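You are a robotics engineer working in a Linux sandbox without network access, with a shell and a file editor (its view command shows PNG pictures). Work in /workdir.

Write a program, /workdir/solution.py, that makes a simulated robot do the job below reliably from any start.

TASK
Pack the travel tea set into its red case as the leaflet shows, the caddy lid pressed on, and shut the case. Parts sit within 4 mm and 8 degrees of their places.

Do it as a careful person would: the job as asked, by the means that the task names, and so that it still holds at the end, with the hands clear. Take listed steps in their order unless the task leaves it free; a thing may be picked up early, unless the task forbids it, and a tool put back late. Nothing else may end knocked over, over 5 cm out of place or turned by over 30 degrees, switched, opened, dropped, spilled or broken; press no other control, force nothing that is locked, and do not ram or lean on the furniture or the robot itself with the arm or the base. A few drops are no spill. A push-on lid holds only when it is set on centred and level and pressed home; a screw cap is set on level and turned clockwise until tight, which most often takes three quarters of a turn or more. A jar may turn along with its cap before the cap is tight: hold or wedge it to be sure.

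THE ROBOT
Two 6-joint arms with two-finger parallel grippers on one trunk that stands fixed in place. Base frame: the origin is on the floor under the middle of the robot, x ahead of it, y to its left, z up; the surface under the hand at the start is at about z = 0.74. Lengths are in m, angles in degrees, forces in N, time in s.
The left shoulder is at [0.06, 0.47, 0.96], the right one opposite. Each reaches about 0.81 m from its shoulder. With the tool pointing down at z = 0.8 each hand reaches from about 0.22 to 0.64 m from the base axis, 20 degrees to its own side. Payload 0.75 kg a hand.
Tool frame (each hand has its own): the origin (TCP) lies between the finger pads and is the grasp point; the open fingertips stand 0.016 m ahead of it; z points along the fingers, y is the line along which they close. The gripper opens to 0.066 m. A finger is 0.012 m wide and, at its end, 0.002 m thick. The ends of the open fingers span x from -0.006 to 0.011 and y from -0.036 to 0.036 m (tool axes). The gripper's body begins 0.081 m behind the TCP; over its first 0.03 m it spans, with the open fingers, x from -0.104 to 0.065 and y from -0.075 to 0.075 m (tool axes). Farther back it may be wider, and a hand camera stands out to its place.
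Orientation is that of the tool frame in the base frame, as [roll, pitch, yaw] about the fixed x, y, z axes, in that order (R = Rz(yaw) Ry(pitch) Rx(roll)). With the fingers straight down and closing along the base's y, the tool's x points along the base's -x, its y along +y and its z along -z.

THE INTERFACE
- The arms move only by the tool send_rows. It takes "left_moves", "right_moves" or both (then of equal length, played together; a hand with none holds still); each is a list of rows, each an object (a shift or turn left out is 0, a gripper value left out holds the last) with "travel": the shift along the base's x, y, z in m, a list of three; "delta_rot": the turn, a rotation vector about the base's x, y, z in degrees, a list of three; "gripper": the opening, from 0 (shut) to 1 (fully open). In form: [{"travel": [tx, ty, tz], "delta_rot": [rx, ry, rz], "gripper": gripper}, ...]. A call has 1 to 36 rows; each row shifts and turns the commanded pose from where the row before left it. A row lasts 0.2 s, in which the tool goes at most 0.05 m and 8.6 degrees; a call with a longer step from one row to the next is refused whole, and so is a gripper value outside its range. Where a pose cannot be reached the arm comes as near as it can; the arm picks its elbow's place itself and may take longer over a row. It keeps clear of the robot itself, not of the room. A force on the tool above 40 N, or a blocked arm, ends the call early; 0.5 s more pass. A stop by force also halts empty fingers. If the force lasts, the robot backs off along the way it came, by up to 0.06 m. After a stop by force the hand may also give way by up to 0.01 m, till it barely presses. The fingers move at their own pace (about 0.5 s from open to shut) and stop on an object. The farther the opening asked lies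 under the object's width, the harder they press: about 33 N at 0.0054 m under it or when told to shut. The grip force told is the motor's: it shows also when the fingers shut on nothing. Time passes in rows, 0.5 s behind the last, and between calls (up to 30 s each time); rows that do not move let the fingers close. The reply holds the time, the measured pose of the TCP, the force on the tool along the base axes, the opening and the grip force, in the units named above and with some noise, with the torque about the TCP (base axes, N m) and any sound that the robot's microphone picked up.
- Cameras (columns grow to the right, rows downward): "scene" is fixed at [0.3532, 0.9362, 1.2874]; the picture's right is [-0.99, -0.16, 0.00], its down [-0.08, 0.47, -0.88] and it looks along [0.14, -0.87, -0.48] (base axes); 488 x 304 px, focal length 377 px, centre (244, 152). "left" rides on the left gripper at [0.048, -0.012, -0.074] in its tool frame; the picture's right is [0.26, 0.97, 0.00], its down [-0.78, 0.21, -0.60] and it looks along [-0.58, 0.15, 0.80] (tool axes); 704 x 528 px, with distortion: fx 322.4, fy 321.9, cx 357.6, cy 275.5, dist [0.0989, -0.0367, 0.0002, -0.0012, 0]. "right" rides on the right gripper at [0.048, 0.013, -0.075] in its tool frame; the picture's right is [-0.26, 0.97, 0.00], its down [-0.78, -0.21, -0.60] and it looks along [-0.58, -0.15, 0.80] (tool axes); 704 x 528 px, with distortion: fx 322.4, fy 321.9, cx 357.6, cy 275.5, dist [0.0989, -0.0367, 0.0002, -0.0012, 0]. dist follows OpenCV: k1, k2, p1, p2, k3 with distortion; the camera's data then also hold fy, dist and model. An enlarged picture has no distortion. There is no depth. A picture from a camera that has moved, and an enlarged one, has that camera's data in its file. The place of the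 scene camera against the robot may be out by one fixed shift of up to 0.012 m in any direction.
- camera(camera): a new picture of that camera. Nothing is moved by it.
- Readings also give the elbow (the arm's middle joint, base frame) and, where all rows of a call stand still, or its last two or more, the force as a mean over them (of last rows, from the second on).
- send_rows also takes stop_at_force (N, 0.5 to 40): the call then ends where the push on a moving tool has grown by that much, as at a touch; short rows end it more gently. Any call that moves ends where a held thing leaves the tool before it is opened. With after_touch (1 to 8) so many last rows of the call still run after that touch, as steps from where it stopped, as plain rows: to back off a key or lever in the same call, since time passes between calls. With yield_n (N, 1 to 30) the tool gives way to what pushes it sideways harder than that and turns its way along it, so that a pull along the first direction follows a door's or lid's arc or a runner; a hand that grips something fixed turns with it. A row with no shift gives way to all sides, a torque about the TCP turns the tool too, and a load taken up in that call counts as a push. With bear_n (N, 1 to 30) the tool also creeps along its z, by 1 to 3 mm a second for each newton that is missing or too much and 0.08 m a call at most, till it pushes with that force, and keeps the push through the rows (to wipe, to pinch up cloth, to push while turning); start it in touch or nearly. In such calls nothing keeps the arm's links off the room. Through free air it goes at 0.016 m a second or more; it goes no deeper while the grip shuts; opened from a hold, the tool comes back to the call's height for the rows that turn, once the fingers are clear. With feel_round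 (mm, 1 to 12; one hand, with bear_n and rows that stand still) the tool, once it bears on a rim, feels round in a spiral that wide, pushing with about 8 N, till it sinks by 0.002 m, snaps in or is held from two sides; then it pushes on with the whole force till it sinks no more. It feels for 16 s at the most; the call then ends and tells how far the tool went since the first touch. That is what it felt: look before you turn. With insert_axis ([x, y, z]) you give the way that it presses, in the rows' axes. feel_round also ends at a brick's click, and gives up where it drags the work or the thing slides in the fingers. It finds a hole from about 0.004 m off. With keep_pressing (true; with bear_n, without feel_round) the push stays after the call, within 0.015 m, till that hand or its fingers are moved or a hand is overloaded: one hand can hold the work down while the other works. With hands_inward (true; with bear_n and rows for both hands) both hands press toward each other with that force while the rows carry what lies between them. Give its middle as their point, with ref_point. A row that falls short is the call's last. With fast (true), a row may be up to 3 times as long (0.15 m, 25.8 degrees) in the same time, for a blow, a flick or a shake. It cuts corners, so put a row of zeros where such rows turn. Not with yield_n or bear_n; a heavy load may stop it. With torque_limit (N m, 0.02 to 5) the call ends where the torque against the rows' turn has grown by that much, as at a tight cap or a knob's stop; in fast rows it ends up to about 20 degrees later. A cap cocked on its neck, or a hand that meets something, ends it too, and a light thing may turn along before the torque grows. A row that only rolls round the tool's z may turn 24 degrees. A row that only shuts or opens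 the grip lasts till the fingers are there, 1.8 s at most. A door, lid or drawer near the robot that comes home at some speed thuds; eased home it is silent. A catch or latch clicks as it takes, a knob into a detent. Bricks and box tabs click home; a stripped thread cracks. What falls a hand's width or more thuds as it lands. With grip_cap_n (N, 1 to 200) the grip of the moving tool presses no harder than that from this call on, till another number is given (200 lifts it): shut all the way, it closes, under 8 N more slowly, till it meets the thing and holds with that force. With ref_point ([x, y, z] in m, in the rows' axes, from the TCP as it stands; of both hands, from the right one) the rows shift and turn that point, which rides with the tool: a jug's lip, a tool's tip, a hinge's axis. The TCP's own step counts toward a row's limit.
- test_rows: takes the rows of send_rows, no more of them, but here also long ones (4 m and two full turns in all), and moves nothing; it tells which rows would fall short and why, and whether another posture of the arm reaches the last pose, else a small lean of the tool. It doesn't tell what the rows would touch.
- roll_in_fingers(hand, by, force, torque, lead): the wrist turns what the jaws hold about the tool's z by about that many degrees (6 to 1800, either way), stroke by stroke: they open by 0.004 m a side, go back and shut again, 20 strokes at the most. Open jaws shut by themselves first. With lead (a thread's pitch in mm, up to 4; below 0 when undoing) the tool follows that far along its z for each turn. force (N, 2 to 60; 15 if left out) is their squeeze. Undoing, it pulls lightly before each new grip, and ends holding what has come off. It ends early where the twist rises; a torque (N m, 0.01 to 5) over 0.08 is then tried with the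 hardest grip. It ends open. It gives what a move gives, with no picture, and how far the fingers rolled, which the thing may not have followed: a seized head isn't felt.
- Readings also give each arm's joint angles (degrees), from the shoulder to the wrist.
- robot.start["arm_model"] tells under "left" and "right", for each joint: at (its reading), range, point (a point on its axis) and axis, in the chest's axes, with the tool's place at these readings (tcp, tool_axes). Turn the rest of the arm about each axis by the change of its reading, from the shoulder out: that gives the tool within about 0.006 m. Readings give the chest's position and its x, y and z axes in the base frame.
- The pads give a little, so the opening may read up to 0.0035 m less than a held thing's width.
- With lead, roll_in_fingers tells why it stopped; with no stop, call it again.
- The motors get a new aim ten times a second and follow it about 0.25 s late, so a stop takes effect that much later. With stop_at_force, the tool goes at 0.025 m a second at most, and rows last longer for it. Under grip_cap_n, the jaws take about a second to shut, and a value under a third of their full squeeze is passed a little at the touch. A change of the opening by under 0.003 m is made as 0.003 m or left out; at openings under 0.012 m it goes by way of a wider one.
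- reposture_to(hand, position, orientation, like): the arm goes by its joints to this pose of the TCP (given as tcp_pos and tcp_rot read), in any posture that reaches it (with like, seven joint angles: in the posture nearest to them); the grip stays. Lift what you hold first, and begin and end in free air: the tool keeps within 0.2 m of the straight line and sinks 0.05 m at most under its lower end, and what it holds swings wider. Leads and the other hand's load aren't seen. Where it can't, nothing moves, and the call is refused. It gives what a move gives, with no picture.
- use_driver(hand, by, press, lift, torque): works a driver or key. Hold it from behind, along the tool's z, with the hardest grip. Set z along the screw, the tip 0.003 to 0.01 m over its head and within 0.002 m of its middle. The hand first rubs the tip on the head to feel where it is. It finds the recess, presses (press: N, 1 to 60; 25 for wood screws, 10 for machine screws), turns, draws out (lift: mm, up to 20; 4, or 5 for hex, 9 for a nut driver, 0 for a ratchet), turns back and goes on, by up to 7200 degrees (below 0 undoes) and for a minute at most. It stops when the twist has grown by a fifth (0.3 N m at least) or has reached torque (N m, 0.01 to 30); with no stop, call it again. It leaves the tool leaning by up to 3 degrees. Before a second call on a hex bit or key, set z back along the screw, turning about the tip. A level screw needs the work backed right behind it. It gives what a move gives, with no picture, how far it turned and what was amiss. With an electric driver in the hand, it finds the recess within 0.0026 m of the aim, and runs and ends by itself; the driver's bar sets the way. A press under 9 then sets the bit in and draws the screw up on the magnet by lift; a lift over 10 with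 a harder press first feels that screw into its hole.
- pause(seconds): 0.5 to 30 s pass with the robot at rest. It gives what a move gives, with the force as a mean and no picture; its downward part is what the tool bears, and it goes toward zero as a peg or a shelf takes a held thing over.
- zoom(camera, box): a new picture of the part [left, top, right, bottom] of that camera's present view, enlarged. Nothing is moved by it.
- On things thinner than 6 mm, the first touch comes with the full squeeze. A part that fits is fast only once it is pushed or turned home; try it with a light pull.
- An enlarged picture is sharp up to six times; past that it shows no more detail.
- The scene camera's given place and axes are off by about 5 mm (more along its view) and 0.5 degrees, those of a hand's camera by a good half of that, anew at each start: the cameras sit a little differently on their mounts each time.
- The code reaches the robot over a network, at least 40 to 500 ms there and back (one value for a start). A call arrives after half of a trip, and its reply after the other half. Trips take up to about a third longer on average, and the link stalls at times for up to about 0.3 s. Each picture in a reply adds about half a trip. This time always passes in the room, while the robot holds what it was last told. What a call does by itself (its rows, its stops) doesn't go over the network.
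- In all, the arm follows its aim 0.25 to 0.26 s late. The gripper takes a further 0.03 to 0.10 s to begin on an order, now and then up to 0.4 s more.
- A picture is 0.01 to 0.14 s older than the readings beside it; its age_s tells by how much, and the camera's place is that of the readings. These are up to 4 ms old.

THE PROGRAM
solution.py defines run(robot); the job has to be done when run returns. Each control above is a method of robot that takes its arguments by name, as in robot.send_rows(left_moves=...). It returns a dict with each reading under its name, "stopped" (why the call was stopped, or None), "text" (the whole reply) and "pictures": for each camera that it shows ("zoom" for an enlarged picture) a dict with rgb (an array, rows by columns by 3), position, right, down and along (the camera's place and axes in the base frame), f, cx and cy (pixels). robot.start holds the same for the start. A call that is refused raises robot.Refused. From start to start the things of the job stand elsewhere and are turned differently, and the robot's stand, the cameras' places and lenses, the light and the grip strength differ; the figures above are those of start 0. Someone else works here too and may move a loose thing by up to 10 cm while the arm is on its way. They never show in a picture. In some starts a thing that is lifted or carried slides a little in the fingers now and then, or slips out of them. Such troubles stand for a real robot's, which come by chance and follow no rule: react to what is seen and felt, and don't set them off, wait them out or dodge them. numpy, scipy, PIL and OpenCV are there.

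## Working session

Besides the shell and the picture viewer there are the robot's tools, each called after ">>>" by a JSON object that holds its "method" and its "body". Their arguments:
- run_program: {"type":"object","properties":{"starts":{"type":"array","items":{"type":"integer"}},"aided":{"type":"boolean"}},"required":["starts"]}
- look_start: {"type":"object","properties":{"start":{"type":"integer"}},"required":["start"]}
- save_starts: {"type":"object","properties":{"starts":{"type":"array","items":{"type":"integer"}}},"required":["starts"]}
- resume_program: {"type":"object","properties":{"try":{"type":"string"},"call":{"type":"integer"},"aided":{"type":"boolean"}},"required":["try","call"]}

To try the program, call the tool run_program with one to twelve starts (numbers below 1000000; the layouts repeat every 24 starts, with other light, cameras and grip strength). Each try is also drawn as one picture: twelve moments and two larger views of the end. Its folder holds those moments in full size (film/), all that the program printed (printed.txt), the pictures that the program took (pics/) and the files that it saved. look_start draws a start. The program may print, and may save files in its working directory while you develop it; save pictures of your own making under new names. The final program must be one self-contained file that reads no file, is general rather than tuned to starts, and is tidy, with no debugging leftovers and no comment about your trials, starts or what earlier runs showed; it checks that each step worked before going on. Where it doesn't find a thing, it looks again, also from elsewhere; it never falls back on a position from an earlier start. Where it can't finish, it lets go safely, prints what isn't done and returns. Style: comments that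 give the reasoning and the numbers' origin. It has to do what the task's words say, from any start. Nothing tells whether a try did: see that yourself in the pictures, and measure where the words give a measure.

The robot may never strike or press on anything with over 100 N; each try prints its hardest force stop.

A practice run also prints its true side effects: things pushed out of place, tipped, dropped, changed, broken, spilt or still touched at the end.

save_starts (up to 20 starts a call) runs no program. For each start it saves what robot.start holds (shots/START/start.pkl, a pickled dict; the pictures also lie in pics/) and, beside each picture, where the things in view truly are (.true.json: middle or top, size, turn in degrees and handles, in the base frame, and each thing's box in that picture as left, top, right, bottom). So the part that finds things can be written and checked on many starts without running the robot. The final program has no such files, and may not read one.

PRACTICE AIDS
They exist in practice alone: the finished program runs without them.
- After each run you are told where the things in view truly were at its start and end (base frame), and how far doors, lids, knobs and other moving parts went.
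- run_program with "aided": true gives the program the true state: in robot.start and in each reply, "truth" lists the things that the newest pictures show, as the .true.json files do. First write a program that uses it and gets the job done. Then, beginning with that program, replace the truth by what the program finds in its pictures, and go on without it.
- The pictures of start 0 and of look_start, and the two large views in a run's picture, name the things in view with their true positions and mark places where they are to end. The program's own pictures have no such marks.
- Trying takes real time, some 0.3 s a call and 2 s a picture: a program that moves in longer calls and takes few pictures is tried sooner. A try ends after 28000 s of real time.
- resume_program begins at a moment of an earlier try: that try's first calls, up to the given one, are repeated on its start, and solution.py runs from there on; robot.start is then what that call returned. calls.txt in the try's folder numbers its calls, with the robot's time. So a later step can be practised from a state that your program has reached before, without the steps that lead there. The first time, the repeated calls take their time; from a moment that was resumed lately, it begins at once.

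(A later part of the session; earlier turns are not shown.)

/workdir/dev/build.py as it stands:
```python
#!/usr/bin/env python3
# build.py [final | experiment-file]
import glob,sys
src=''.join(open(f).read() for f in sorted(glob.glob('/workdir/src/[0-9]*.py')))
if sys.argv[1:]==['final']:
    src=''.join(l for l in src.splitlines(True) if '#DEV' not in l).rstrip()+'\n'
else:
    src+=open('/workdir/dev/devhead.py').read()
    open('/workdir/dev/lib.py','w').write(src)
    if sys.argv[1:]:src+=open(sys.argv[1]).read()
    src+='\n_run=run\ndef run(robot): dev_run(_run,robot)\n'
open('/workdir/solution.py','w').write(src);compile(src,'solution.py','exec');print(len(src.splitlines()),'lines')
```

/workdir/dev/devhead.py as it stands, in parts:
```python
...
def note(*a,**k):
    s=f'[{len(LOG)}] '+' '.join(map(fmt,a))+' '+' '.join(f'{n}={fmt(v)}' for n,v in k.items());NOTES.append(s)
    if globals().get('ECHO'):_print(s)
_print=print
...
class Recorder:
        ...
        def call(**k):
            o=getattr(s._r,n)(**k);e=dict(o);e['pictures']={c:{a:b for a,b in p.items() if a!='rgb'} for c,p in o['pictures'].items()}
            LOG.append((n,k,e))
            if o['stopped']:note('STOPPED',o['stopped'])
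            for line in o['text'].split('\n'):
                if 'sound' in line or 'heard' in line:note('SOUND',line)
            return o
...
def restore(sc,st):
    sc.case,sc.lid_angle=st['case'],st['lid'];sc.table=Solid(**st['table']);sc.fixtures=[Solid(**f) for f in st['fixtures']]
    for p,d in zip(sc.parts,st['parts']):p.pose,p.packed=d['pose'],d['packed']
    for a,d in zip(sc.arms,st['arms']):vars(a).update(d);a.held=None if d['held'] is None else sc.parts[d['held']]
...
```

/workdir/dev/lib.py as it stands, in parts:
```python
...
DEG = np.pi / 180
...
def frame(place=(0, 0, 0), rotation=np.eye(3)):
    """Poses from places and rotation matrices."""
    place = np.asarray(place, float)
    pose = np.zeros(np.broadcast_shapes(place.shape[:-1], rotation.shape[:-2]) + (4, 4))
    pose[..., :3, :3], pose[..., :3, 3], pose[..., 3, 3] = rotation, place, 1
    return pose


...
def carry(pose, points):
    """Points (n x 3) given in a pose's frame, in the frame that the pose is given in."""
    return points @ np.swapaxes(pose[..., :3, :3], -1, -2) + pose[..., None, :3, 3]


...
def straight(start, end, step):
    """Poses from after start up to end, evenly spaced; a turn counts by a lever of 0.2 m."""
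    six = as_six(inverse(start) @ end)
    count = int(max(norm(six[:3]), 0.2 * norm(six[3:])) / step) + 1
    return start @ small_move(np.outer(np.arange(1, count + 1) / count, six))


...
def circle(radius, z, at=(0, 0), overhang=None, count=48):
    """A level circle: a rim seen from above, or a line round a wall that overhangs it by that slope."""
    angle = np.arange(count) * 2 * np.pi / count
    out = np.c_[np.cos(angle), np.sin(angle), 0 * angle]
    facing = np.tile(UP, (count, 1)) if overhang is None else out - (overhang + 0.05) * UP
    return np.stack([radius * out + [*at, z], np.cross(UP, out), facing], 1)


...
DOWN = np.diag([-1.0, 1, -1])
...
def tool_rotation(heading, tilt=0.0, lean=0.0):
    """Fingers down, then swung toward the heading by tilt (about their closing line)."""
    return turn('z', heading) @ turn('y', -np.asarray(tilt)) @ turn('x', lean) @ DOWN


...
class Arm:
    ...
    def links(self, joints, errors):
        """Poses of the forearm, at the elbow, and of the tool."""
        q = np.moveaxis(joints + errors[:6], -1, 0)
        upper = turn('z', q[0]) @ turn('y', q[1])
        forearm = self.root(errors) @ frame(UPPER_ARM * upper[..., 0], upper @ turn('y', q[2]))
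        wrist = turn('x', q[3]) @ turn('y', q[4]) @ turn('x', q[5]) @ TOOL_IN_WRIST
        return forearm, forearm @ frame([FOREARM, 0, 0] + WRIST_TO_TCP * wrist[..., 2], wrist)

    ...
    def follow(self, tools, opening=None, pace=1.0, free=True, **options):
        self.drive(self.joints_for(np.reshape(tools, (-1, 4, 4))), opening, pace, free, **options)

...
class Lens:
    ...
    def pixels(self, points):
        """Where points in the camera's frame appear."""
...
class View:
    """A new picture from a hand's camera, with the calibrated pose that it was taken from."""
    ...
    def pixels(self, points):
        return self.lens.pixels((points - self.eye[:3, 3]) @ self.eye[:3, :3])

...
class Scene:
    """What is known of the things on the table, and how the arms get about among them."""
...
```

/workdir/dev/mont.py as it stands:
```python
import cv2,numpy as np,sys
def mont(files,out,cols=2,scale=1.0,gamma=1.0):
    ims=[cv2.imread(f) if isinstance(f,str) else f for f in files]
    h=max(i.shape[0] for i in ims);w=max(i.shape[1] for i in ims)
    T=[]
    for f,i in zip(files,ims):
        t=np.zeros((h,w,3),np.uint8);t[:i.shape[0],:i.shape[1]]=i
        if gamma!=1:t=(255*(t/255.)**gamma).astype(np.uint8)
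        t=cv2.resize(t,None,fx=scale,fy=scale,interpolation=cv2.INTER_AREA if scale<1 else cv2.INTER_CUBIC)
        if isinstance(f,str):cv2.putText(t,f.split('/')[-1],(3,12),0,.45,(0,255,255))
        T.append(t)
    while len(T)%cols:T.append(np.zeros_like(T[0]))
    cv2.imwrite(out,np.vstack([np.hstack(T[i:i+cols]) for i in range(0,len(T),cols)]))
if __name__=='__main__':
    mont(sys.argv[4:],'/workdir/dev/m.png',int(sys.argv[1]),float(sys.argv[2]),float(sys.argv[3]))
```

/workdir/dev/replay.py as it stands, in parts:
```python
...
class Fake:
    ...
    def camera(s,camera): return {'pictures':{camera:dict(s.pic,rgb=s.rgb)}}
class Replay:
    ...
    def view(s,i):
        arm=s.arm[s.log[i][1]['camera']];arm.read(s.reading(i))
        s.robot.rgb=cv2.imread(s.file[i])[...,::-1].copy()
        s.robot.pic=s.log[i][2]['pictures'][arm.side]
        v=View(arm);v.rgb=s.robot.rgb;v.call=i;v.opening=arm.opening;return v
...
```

```bash
cd /workdir && grep -v "find " runs/013_start4/notes.txt | cut -c1-150
```

```text
[23] adjust 11 rms=0.62 case=[418.01,-61.33,-90.21]
[47] adjust 22 rms=0.74 case=[413.75,-59.1,-89.61]
[47] ===== calibrated t 116.20 
[75] leaflet 2.46 652.00 302.00 -90.00 0.76 [642.55,311.89,746.] -90.62 
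[75] taken strainer 0.65 
[75] taken caddy lid 0.54 
[75] taken basket 0.50 
[75] taken caddy 0.44 
[75] taken jug 0.41 
[75] taken stopper 0.39 
[75] taken cup 0.35 
[75] taken cup 0.35 
[75] taken cup 0.35 
[75] taken tongs 0.34 
[75] taken teapot 0.33 
[75] taken scoop 0.32 
[75] taken cup 0.30 
[75] taken teapot lid 0.29 
[75] ===== tongs t 170.70 
[75] plan tongs left cost=0.37 direct=0.37 grip=[0.,10.,0.] via=None
[77]   see tongs 122/141 [-1.5,0.4,0.5,0.,0.,0.1] 
[80] settle 2 [-0.94,0.08,-0.31] 
[82] settle 1 [-0.31,0.,-0.7] 
[83]   see tongs 105/145 [-0.,0.4,-0.7,-0.,-0.,-0.1] 
[84] opening 14.90 width 16.00 
[86]   see held 63/91 [0.1,-0.1,-1.7,0.5,0.9,-0.5] 
[88]   see held 56/91 [-0.2,0.1,-1.,-0.1,-1.3,0.] 
[88]   see case 85/91 [-0.3,0.4,0.1,0.,0.,0.1] 
[92] settle 3 [-0.04,-0.78,1.24] 
[105] centre 13 [0.03,0.29] 
[106] entered -3.78 [-0.23,1.49,-3.78] 
[107] down 1.28 
[111]   see case 146/155 [-0.2,0.2,0.1,0.,0.,-0.] 
[111]   see tongs 118/143 [0.1,0.8,-0.,0.6,0.8,0.4] 
[111] ===== scoop t 252.90 
[111] plan scoop right cost=0.25 direct=0.25 grip=[0.,5.,0.] via=None
[113]   see scoop 96/96 [0.2,-0.1,1.1,0.,-0.,0.] 
[114] settle 0 [-0.03,0.23,-0.69] 
[115] settle 0 [0.17,0.07,0.42] 
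[116]   see scoop 89/96 [-0.1,0.1,-0.4,0.,-0.,0.] 
[117] opening 26.60 width 28.00 
[119]   see held 66/75 [0.1,-0.2,-0.3,-0.2,0.,-0.2] 
[122]   see held 59/75 [-0.,-0.1,0.1,0.6,-0.2,0.] 
[122]   see case 101/107 [0.8,-0.3,-0.1,-0.,0.,0.] 
[125] settle 2 [0.96,0.76,0.59] 
[125] centre 0 [0.05,0.16] 
[126] entered -1.09 [-0.94,-0.75,-1.09] 
[128]   see held 56/76 [-0.,-0.,0.2,-0.7,0.1,0.1] 
[128]   see case 93/99 [0.2,-0.2,-0.1,-0.1,0.,0.] 
[129] settle 0 [0.82,-0.6,0.57] 
[134] centre 5 [0.14,0.21] 
[135] entered -0.55 [0.15,1.28,-0.55] 
[137]   see held 57/75 [0.1,0.1,-0.2,-0.1,-0.1,0.] 
[137]   see case 95/99 [-0.1,0.1,0.,-0.1,0.,0.] 
[139] settle 1 [0.47,0.02,-0.62] 
[149] centre 10 [0.1,-0.27] 
[150] entered -4.39 [-1.4,-1.65,-4.39] 
[151] down -0.98 
[155]   see case 123/130 [0.,-0.2,-0.2,-0.,0.,0.] 
[155]   see scoop 83/96 [2.,-1.5,-0.3,0.2,0.9,-0.] 
[155] ===== teapot t 329.70 
[155] plan teapot right cost=0.87 direct=0.87 grip=[125.,25.,-0.] via=None
[157]   see teapot 83/145 [-0.4,0.2,0.3,-0.,-0.,2.] 
[158] settle 0 [-0.44,0.24,-1.35] 
[161] settle 2 [0.6,-0.34,-0.23] 
[162]   see teapot 87/152 [-0.1,-0.5,0.1,-0.1,-0.1,0.4] 
[163] opening 58.40 width 60.00 
[165]   see held 92/141 [0.9,-0.4,-0.4,-0.,0.3,0.5] 
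[168]   see held 94/142 [0.4,0.1,-0.3,-0.5,-0.3,-0.9] 
[168]   see case 37/37 [0.1,-0.,-0.1,-0.,0.,0.1] 
[172] settle 3 [-1.02,-0.24,-2.41] 
[179] centre 7 [0.04,-0.96] 
[180] entered 2.51 [-0.57,0.41,2.51] 
[182]   see held 96/142 [-0.,0.,0.,-0.2,0.2,-0.4] 
[182]   see case 29/29 [-0.3,-0.1,-0.1,0.,-0.,-0.1] 
[184] settle 1 [0.45,-0.26,1.14] 
[186] centre 2 [-0.25,0.8] 
[187] entered 5.53 [0.72,0.61,5.53] 
[189]   see held 93/142 [-0.,-0.,0.,0.,-0.1,0.2] 
[189]   see case 37/38 [0.2,0.1,-0.,0.,0.,0.] 
[193] settle 3 [-0.7,0.18,2.03] 
[196] centre 3 [0.18,0.09] 
[197] entered -2.81 [0.12,-1.17,-2.81] 
[198] down 1.24 
[202]   see case 27/27 [-1.,0.7,-0.1,-0.,-0.,-0.2] 
[202]   see teapot 94/144 [-0.3,0.6,0.4,-0.5,0.3,0.6] 
[202] ===== basket t 416.50 
[202] plan basket left cost=0.02 direct=0.02 grip=[0.,10.,0.] via=None
[205]   see basket 93/114 [-0.7,0.5,0.3,-0.,-0.,0.] 
[208] settle 2 [-0.95,0.18,-0.81] 
[211] settle 2 [0.24,0.78,0.57] 
[212]   see basket 92/120 [0.6,0.2,-0.,-0.,-0.,-0.] 
[213] opening 52.60 width 54.00 
[215]   see held 91/108 [-0.6,0.6,0.3,-0.1,-1.2,0.] 
[217]   see held 99/108 [0.1,-0.,-0.1,-0.1,0.1,0.] 
[217]   see case 35/35 [0.,0.,0.4,0.,-0.,0.] 
[217]   see teapot 52/98 [-0.3,0.4,-0.7,-0.4,0.5,-0.1] 
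[221] settle 3 [-0.9,0.55,-4.04] 
[229] centre 8 [0.07,0.37] 
[230] entered -2.82 [-1.32,0.77,-2.82] 
[231] down 0.49 
[235]   see case 45/45 [-0.2,0.6,0.2,-0.,0.,-0.] 
[235]   see basket 88/112 [1.,0.3,-0.2,0.5,-1.3,70.] 
[235] ===== teapot lid t 479.40 
[235] plan teapot lid right cost=0.71 direct=0.71 grip=[0.,30.,0.] via=None
[238]   see teapot lid 69/115 [-0.7,0.3,-0.,0.,-0.,0.] 
[240] settle 1 [0.74,-0.35,-0.71] 
[241] settle 0 [-0.79,0.34,0.7] 
[242]   see teapot lid 70/101 [0.7,0.5,-1.5,-0.,0.,-0.] 
[243] opening 15.50 width 16.00 
[245]   see held 56/75 [0.5,-0.3,0.1,0.5,1.4,-0.3] 
[248]   see held 46/73 [-0.,-0.1,-0.,0.,-1.2,-0.] 
[248]   see case 9/9 [0.4,-1.,-0.,-0.,-0.,0.] 
[248] PRINT the case is not where it was 
[248] ===== packed t 512.00 
[248] real 413.31 cpu 30.53 
```

View /workdir/runs/013_start9/film.png

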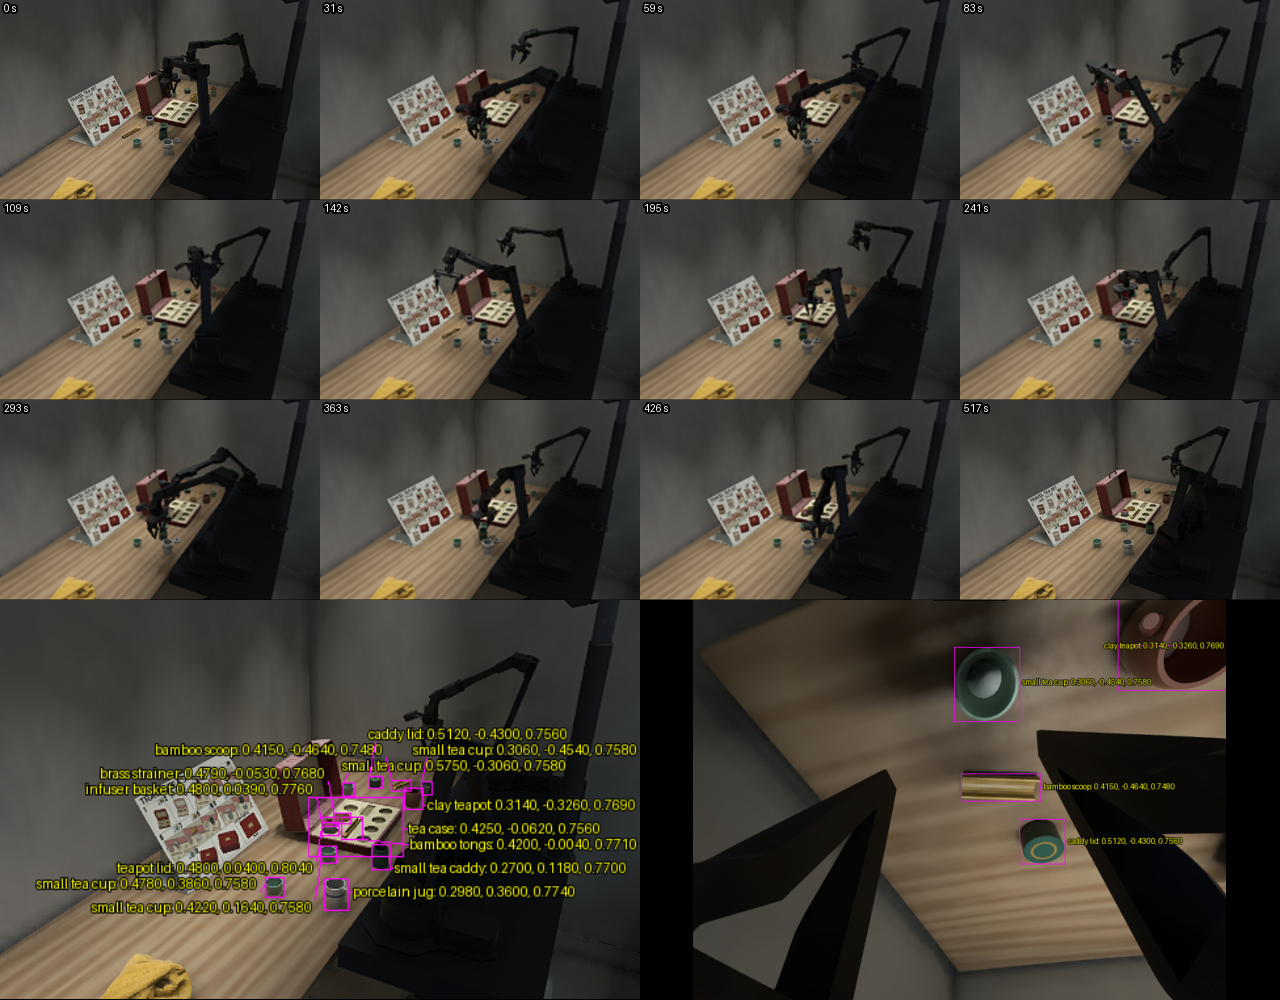

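```bash
cd /workdir && grep -v "find \|taken\|settle" runs/013_start9/notes.txt | cut -c1-130 | awk '/===== scoop/,/===== basket/; /===== jug/,/===== strainer/; /===== caddy t/,0'
cat > dev/show.py <<'E'
# show.py RUN cols scale call[:x0,y0,x1,y1] ...   overlays of the fits made in those pictures
from replay import *
from mont import mont
import sys
R=Replay(sys.argv[1]);ims=[];sc=float(sys.argv[3])
for a in sys.argv[4:]:
    a,*box=a.split(':');i=max(c for c in R.calls if c<int(a));im=cv2.imread(R.file[i]);im=(255*(im/255)**.6).astype(np.uint8)
    x0,y0,x1,y1=map(int,box[0].split(',')) if box else (0,0,704,528)
    im=cv2.resize(im[y0:y1,x0:x1],None,fx=sc,fy=sc,interpolation=cv2.INTER_CUBIC if sc>1 else cv2.INTER_AREA)
    restore(R.scene,R.keep['snap'][i]);v=R.view(i)
    for c,label,pts,pose,hits,share in R.keep['fits']:
        if c==i:
            for q in (v.pixels(carry(pose,pts))+.5-(x0,y0))*sc-.5:cv2.circle(im,tuple(np.int32(np.round(q))),1,(0,255,0) if label in('held','case') else (0,0,255),-1)
    cv2.putText(im,a,(3,14),0,.5,(0,255,255));ims.append(im)
mont(ims,'/workdir/dev/m.png',int(sys.argv[2]))
E
```

```text
[98] ===== scoop t 209.30 
[98] plan scoop right cost=0.34 direct=0.34 grip=[0.,5.,0.] via=None
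[100]   see scoop 24/86 [21.9,-6.9,-0.8,-0.,0.,-0.] 
[100] PRINT the scoop is not where it was 
[100] ===== teapot t 213.10 
[100] plan teapot right cost=0.70 direct=0.70 grip=[140.,25.,0.] via=None
[102]   see teapot 92/144 [2.5,4.5,0.9,-0.,0.,167.8] 
[102] PRINT the teapot has moved 
[102] ===== basket t 216.30 
[156] ===== jug t 312.90 
[156] plan jug left cost=1.05 direct=1.05 grip=[25.,30.,0.] via=None
[158]   see jug 80/157 [-0.5,-0.3,-0.1,0.,0.1,64.9] 
[158] PRINT the jug has moved 
[158] ===== strainer t 318.10 
[180] ===== caddy t 352.10 
[180] plan caddy left cost=3.74 direct=inf grip=[0.,10.,0.] via=[0.27,0.12]
[183]   see caddy 98/155 [0.2,-0.3,-1.6,-0.,-0.1,-0.] 
[190]   see caddy 69/155 [0.4,0.,-0.6,0.,-0.,0.] 
[191] opening 49.10 width 50.00 
[193]   see held 80/142 [-0.2,0.2,0.4,0.2,1.,-0.1] 
[195]   see held 83/142 [-0.,0.1,-0.,0.1,0.,-0.] 
[197] aside [0.1,-2.87,-0.97] 
[201]   see caddy 88/156 [-0.9,-0.,-0.6,-0.,-0.,0.] 
[201] plan caddy right cost=0.13 direct=0.13 grip=[0.,20.,0.] via=None
[204]   see caddy 74/164 [0.,0.8,-1.,-0.,-0.,0.2] 
[212]   see caddy 52/168 [0.1,1.,0.3,0.,-0.,0.] 
[212] PRINT the caddy is not where it was 
[212] ===== stopper t 408.50 
[212] plan stopper left cost=3.71 direct=inf grip=[0.,5.,0.] via=[0.27,-0.05]
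[215]   see stopper 62/108 [0.1,-0.1,-1.7,-0.,-0.,0.6] 
[220]   see stopper 48/96 [0.1,0.1,-0.2,0.,0.,0.] 
[221] opening 13.00 width 14.00 
[223]   see held 45/67 [-0.8,0.5,4.4,-1.1,0.3,0.1] 
[225]   see held 39/71 [-1.,0.3,1.4,1.9,10.3,-0.4] 
[230] aside [-73.73,217.06,51.65] 
[232] SOUND heard: thud, thud, thud 
[233] SOUND heard: thud 
[234]   see stopper 43/89 [2.3,6.3,-0.1,-0.,0.,-0.] 
[234] plan stopper right cost=2.07 direct=2.07 grip=[0.,35.,0.] via=None
[237]   see stopper 42/106 [-0.6,0.,0.6,-0.,-0.,0.] 
[237] PRINT the stopper is not where it was 
[237] ===== caddy lid t 467.50 
[237] plan caddy lid right cost=0.02 direct=0.02 grip=[0.,10.,0.] via=None
[239] STOPPED stopped in row 2 (right hand): the arm was blocked (hand on the robot's body); the commanded pose is now the measure
[239] PRINT the right arm stopped in row 2 (right hand): the arm was blocked (hand on the robot's body); the commanded pose is now
[239] ===== cup 1 t 472.30 
[239] plan cup 1 left cost=0.01 direct=0.01 grip=[0.,10.,0.] via=None
[241] STOPPED stopped in row 10 (left hand): the arm was blocked (arm near the robot's body); the commanded pose is now the measur
[241] PRINT the left arm stopped in row 10 (left hand): the arm was blocked (arm near the robot's body); the commanded pose is now
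[241] ===== cup 2 t 480.90 
[241] plan cup 2 left cost=0.01 direct=0.01 grip=[0.,10.,0.] via=None
[243]   see cup 2 59/115 [-0.9,-1.2,0.4,-0.,-0.,-0.] 
[260]   see cup 2 55/92 [5.5,-5.9,-0.1,0.,0.,-0.] 
[261] opening 39.40 width 48.00 
[263] PRINT the cup 2 is not in the fingers 
[263] ===== packed t 516.70 
[263] real 427.08 cpu 38.30 
```

```bash
cd /workdir/dev && cat > t36.py <<'E'
from replay import *
import sys
R=Replay(sys.argv[1])
for i in range(int(sys.argv[2]),int(sys.argv[3])):
    n,k,o=R.log[i]
    if n!='send_rows':continue
    side='left' if 'left_moves' in k else 'right'
    lib._print(i+1,side,len(k[side+'_moves']),o['clock'],o[side+'_tcp_pos'],o[side+'_joint angles'],o[side+'_force'],o['text'].split('\n')[0][:230] if sys.argv[4:] else '')
E
python3 t36.py 013_start9 222 243 1; python3 show.py 013_start9 3 0.7 102 158 212 223 225 234
```

```text
224 left 25 433.5 [0.2001, 0.1633, 0.8284] [66.6, 11.1, 0.0, 124.7, -3.1, 40.8, 3.9] [1.2, 3.5, -1.1] clock: 433.5
226 left 32 434.7 [0.2004, 0.1626, 0.8286] [66.7, 11.1, 0.0, 124.7, -3.1, 40.6, 4.2] [1.3, 3.8, 1.1] clock: 434.7
227 left 36 435.5 [0.2003, 0.1624, 0.8287] [66.7, 11.1, 0.0, 124.7, -3.1, 40.6, 4.2] [0.2, 3.6, 0.7] clock: 435.5
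228 left 36 443.4 [0.1999, 0.1582, 0.8275] [67.1, 11.3, 0.0, 124.7, -3.4, 39.3, 4.5] [1.1, -1.4, 2.9] clock: 443.4
229 left 36 451.2 [0.1998, 0.1614, 0.8231] [66.6, 11.3, 0.0, 125.9, -3.0, 37.7, 3.8] [3.7, -7.4, -0.7] clock: 451.2
230 left 10 453.8 [0.2004, 0.165, 0.8231] [66.4, 10.9, 0.0, 126.6, -3.2, 37.5, 4.0] [0.9, 0.3, -7.6] clock: 453.8
231 left 2 454.9 [0.2356, 0.1309, 0.9071] [63.1, 13.1, 0.0, 103.1, -1.0, 67.8, -2.9] [-4.5, 8.4, -0.1] clock: 454.9
232 left 2 456.1 [0.2353, 0.1309, 0.9084] [63.1, 13.2, 0.0, 102.7, -1.0, 68.3, -2.9] [-4.4, 7.4, -1.3] clock: 456.1
233 left 9 458.5 [0.2516, 0.1777, 1.0399] [58.0, 7.6, 0.0, 85.4, -2.2, 101.1, -8.0] [8.1, -11.4, 4.0] clock: 458.5
235 left 26 462.3 [0.5747, 0.4164, 1.0499] [6.5, 48.4, 0.0, 15.0, -1.7, 120.8, -19.9] [-9.3, 1.3, -2.8] clock: 462.3
236 right 27 467.5 [0.2037, 0.1555, 0.8365] [86.5, 55.5, 0.0, 51.3, -38.5, 57.4, 74.5] [-1.0, 2.3, 4.1] clock: 467.5
238 left 13 471.3 [0.1857, 0.4992, 1.0394] [-27.9, -42.0, 0.0, 129.6, 9.6, 97.7, -36.3] [-1.1, 0.4, 3.7] clock: 471.3
239 right 25 472.3 [0.2109, 0.1453, 0.834] [85.8, 53.7, 0.0, 55.5, -39.7, 55.8, 76.6] [-0.6, -19.9, 2.1] clock: 472.3
240 right 26 478.3 [0.3082, -0.4748, 0.9162] [3.1, -14.6, 0.0, 134.7, -6.2, 58.4, 6.7] [7.7, 0.5, 1.1] clock: 478.3
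241 left 14 480.9 [0.1173, 0.3038, 0.8973] [32.4, -37.1, 0.0, 162.3, 42.5, 54.5, -22.4] [-0.8, -0.7, -6.9] clock: 480.9
242 left 20 482.0 [0.1261, 0.3114, 0.8838] [32.5, -39.7, 0.0, 165.9, 42.0, 47.4, -20.6] [6.1, -3.5, 1.8] clock: 482.0
```

View /workdir/dev/m.png

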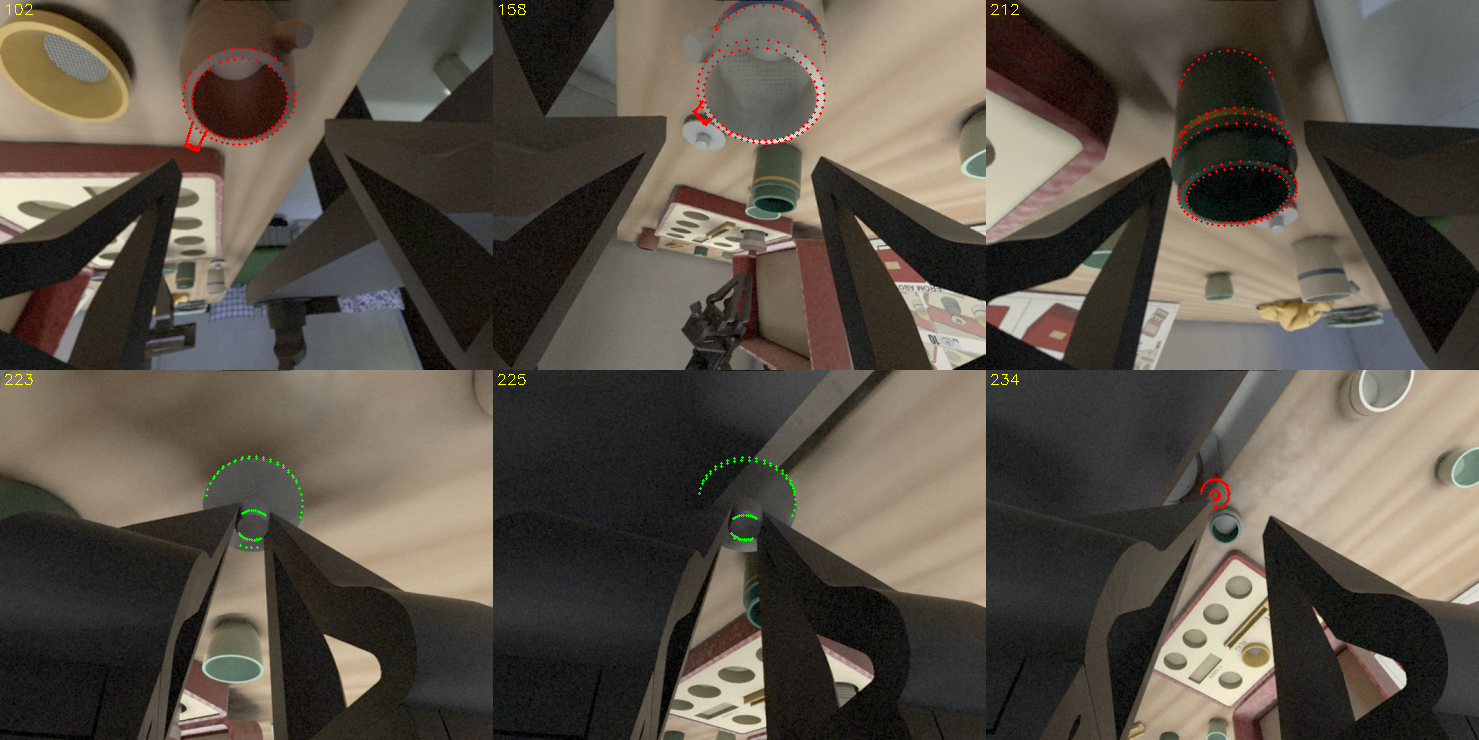

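```bash
cd /workdir/dev && python3 - <<'E'
from replay import *
R=Replay('013_start9')
for i in (223,226,232,235):lib._print(i+1,[l for l in R.log[i][2]['text'].split('\n') if not l.startswith(('left_','right_','chest','clock','truth'))][:3], list(R.log[i][2].keys()) if i==223 else '')
import pprint;lib._print({k:v for k,v in R.start['arm_model'].items() if k not in('left','right')}, R.start.keys())
E
cat > x7.py <<'E'
def run(robot):
    sc=Scene(robot);arm=sc.arms[1]
    sc.arms[0].follow(frame((.3,-.47,1.1),DOWN))
    for y in (.45,.35,.25,.15,.05,-.03):
      for z in (.78,.86,.95,1.08):
        cur=arm.links(arm.aim,0*arm.errors)[1]
        d=np.array([.36,y,z])-cur[:3,3]
        rows=[{'travel':d.tolist()}]+[{'travel':[-.01,0,0]}]*30
        o=robot.test_rows(left_moves=rows)
        note(y,z,o['text'][:400].replace('\n','|'))
    robot.camera(camera='scene')
    arm.follow(straight(arm.tool,frame((.42,.2,1.12),tool_rotation(0,-60*DEG)),.03));View(arm)
E
python3 build.py x7.py
```

```text
224 ["left hand out of reach, approached as far as the arm can: row 8 (row 8: the arm would meet the robot's body; short by 0.009 m and 1.0 degrees)", "left joints allow a turn about the tool's z of: [180.0, -170.0]"] ['stopped', 'text', 'clock', 'left_tcp_pos', 'left_tcp_rot', 'left_force', 'left_torque', 'left_opening', 'left_finger_force', 'left_joint angles', 'left_elbow', 'left hand out of reach, approached as far as the arm can', 'right_tcp_pos', 'right_tcp_rot', 'right_force', 'right_torque', 'right_opening', 'right_finger_force', 'right_joint angles', 'right_elbow', "left joints allow a turn about the tool's z of", 'chest position', 'chest axes', 'truth', 'pictures']
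227 ["left hand out of reach, approached as far as the arm can: row 1 (row 1: the arm would meet the robot's body; short by 0.007 m and 0.0 degrees)", "left joints allow a turn about the tool's z of: [180.0, -170.0]"] 
233 ["left joints allow a turn about the tool's z of: [160.0, -180.0]", 'heard: thud'] 
236 ["right hand out of reach, approached as far as the arm can: row 23 (row 23: the arm would meet the robot's body; short by 0.006 m and 0.0 degrees)", "right joints allow a turn about the tool's z of: [50.0, -20.0]"] 
{} dict_keys(['stopped', 'text', 'clock', 'left_tcp_pos', 'left_tcp_rot', 'left_force', 'left_torque', 'left_opening', 'left_finger_force', 'left_joint angles', 'left_elbow', 'right_tcp_pos', 'right_tcp_rot', 'right_force', 'right_torque', 'right_opening', 'right_finger_force', 'right_joint angles', 'right_elbow', 'chest position', 'chest axes', 'truth', 'pictures', 'arm_model'])
1615 lines
```

>>> {"method": "run_program", "body": {"starts": [9], "aided": true}}

```text
start 9: the program ran to its end; ended at 8 s after 28 calls; force stops 0; side effects: none; picture: runs/014_start9/film.png
truly, at the start (base frame, m): tea case middle [0.428, -0.062, 0.756], turned -88.0 degrees; clay teapot middle [0.314, -0.326, 0.769], turned -32.0 degrees; infuser basket middle [0.535, 0.142, 0.762], turned -2.0 degrees; teapot lid middle [0.346, -0.591, 0.752], turned -105.0 degrees; porcelain jug middle [0.298, 0.36, 0.774], turned -100.0 degrees; brass strainer middle [0.408, -0.297, 0.752], turned -7.0 degrees; small tea caddy middle [0.384, 0.251, 0.77], turned 32.0 degrees; caddy stopper middle [0.302, 0.241, 0.75], turned -9.0 degrees; small tea cup middle [0.422, 0.164, 0.758], turned 3.0 degrees; small tea cup middle [0.478, 0.386, 0.758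], turned 0.0 degrees; small tea cup middle [0.575, -0.306, 0.758], turned 99.0 degrees; small tea cup middle [0.306, -0.454, 0.758], turned -121.0 degrees; bamboo tongs middle [0.579, 0.291, 0.748], turned 77.0 degrees; bamboo scoop middle [0.428, -0.402, 0.748], turned 71.0 degrees; caddy lid middle [0.512, -0.43, 0.756], turned 108.0 degrees; tea case lid middle [0.622, -0.056, 0.874], turned to 102.0 degrees (shut 0.0, open 102.0)
truly, at the end (base frame, m): tea case middle [0.428, -0.062, 0.756], turned -88.0 degrees; clay teapot middle [0.314, -0.326, 0.769], turned -32.0 degrees; infuser basket middle [0.535, 0.142, 0.762], turned -2.0 degrees; teapot lid middle [0.346, -0.591, 0.752], turned -105.0 degrees; porcelain jug middle [0.298, 0.36, 0.774], turned -100.0 degrees; brass strainer middle [0.408, -0.297, 0.752], turned -7.0 degrees; small tea caddy middle [0.384, 0.251, 0.77], turned 32.0 degrees; caddy stopper middle [0.302, 0.241, 0.75], turned -9.0 degrees; small tea cup middle [0.422, 0.164, 0.758], turned 3.0 degrees; small tea cup middle [0.478, 0.386, 0.758], turned 0.0 degrees; small tea cup middle [0.575, -0.306, 0.758], turned 99.0 degrees; small tea cup middle [0.306, -0.454, 0.758], turned -121.0 degrees; bamboo tongs middle [0.579, 0.291, 0.748], turned 77.0 degrees; bamboo scoop middle [0.428, -0.402, 0.748], turned 71.0 degrees; caddy lid middle [0.512, -0.43, 0.756], turned 108.0 degrees; tea case lid middle [0.622, -0.056, 0.874], turned to 102.0 degrees (shut 0.0, open 102.0)
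truly, parts that move: tea case lid turns from 0 (shut) to 102 (open) degrees: 102 at the start, 102 to 102 on the way, 102 at the end
```

```bash
cd /workdir && ls runs/014_start9 runs/014_start9/pics && cut -c1-190 runs/014_start9/notes.txt
```

```text
runs/014_start9:
calls.txt
film
film.png
log.pkl
notes.txt
pics
printed.txt
solution.py

runs/014_start9/pics:
000_left.json
000_left.png
000_right.json
000_right.png
000_scene.json
000_scene.png
027_scene.json
027_scene.png
029_left.json
029_left.png
[2] 0.45 0.78 left hand would fall short: row 14, 15, 16, 17, 18, 19, 20, 21, 22, 23, 24, 25, 26, 27, 28, 29, 30, 31 (row 14: the arm would meet the robot's body; short by 0.005 m and 0.0 de
[3] 0.45 0.86 left hand would fall short: row 19, 20, 21, 22, 23, 24, 25, 26, 27, 28, 29, 30, 31 (row 19: the arm would meet the robot's body; short by 0.005 m and 0.0 degrees; no clear post
[4] 0.45 0.95 left hand would fall short: row 24, 25, 26, 27, 28, 29, 30, 31 (row 24: the arm would meet the robot's body; short by 0.007 m and 0.0 degrees; no clear posture reaches the last
[5] 0.45 1.08 every row is in reach 
[6] 0.35 0.78 left hand would fall short: row 17, 18, 19, 20, 21, 22, 23, 24, 25, 26, 27, 28, 29, 30, 31 (row 17: the arm would meet the robot's body; short by 0.006 m and 0.0 degrees; no cl
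[7] 0.35 0.86 left hand would fall short: row 21, 22, 23, 24, 25, 26, 27, 28, 29, 30, 31 (row 21: the arm would meet the robot's body; short by 0.005 m and 0.0 degrees; no clear posture reac
[8] 0.35 0.95 every row is in reach 
[9] 0.35 1.08 every row is in reach 
[10] 0.25 0.78 left hand would fall short: row 17, 18, 19, 20, 21, 22, 23, 24, 25, 26, 27, 28, 29, 30, 31 (row 17: the arm would meet the robot's body; short by 0.006 m and 0.0 degrees; no c
[11] 0.25 0.86 every row is in reach 
[12] 0.25 0.95 every row is in reach 
[13] 0.25 1.08 every row is in reach 
[14] 0.15 0.78 left hand would fall short: row 17, 18, 19, 20, 21, 22, 23, 24, 25, 26, 27, 28, 29, 30, 31 (row 17: the arm would meet the robot's body; short by 0.006 m and 0.0 degrees; no c
[15] 0.15 0.86 every row is in reach 
[16] 0.15 0.95 every row is in reach 
[17] 0.15 1.08 every row is in reach 
[18] 0.05 0.78 left hand would fall short: row 17, 18, 19, 20, 21, 22, 23, 24, 25, 26, 27, 28, 29, 30, 31 (row 17: the arm would meet the robot's body; short by 0.006 m and 0.0 degrees; no c
[19] 0.05 0.86 every row is in reach 
[20] 0.05 0.95 every row is in reach 
[21] 0.05 1.08 every row is in reach 
[22] -0.03 0.78 left hand would fall short: row 17, 18, 19, 20, 21, 22, 23, 24, 25, 26, 27, 28, 29, 30, 31 (row 17: the arm would meet the robot's body; short by 0.006 m and 0.0 degrees; no 
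[23] -0.03 0.86 every row is in reach 
[24] -0.03 0.95 left hand would fall short: row 1 (row 1: the arm is stretched; short by 0.008 m and 0.0 degrees; another posture of the arm reaches the last pose) 
[25] -0.03 1.08 left hand would fall short: row 1, 2, 3, 4, 5, 6, 7, 8, 9, 10, 11, 12, 13, 14, 15, 16, 17, 18 (row 1: the arm is stretched; short by 0.073 m and 0.0 degrees; another posture 
[28] real 8.76 cpu 0.06 
```

```bash
cd /workdir/dev && python3 mont.py 2 1 0.45 ../runs/014_start9/pics/029_left.png ../runs/014_start9/pics/027_scene.png
```

```text
(no output)
```

View /workdir/dev/m.png

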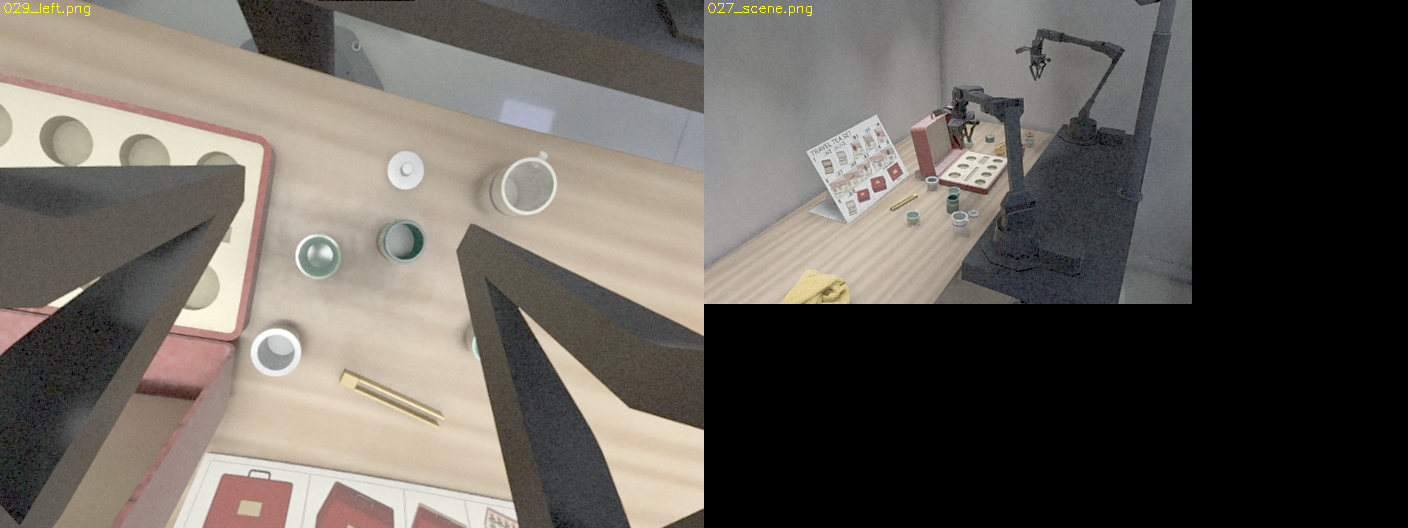

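```bash
cd /workdir/dev && python3 - <<'E'
from replay import *
R=Replay('013_start9')
c=np.array(R.start['left_tcp_pos'])
for i,(n,k,o) in enumerate(R.log[:240]):
    if n=='send_rows' and 'left_moves' in k:
        cs=c+np.cumsum([r['travel'] for r in k['left_moves']],0);c=cs[-1]
        if i>=221:lib._print(i+1,len(cs),c.round(3),o['left_tcp_pos'],[v[:40] for kk,v in o.items() if 'out of reach' in kk], cs[7].round(3) if i==223 else '')
E
python3 show.py 013_start4 3 0.7 88 128 168 217 235 248
```

```text
222 6 [0.309 0.236 0.787] [0.3066, 0.2383, 0.7887] [] 
224 25 [ 0.275 -0.054  0.794] [0.2001, 0.1633, 0.8284] ['row 8 (row 8: the arm would meet the rob'] [0.191 0.152 0.828]
226 32 [ 0.288 -0.146  0.695] [0.2004, 0.1626, 0.8286] ['row 1 (row 1: the arm would meet the rob'] 
227 36 [ 0.276 -0.149  0.646] [0.2003, 0.1624, 0.8287] ['row 1 (row 1: the arm would meet the rob'] 
228 36 [ 0.267 -0.142  0.617] [0.1999, 0.1582, 0.8275] [] 
229 36 [ 0.257 -0.12   0.603] [0.1998, 0.1614, 0.8231] [] 
230 10 [ 0.257 -0.116  0.607] [0.2004, 0.165, 0.8231] [] 
231 2 [ 0.291 -0.149  0.688] [0.2356, 0.1309, 0.9071] [] 
232 2 [ 0.291 -0.149  0.688] [0.2353, 0.1309, 0.9084] [] 
233 9 [ 0.305 -0.096  0.822] [0.2516, 0.1777, 1.0399] [] 
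235 26 [0.711 0.353 0.82 ] [0.5747, 0.4164, 1.0499] ['row 14 (row 14: the arm is stretched; sh'] 
238 13 [0.326 0.437 0.806] [0.1857, 0.4992, 1.0394] [] 
```

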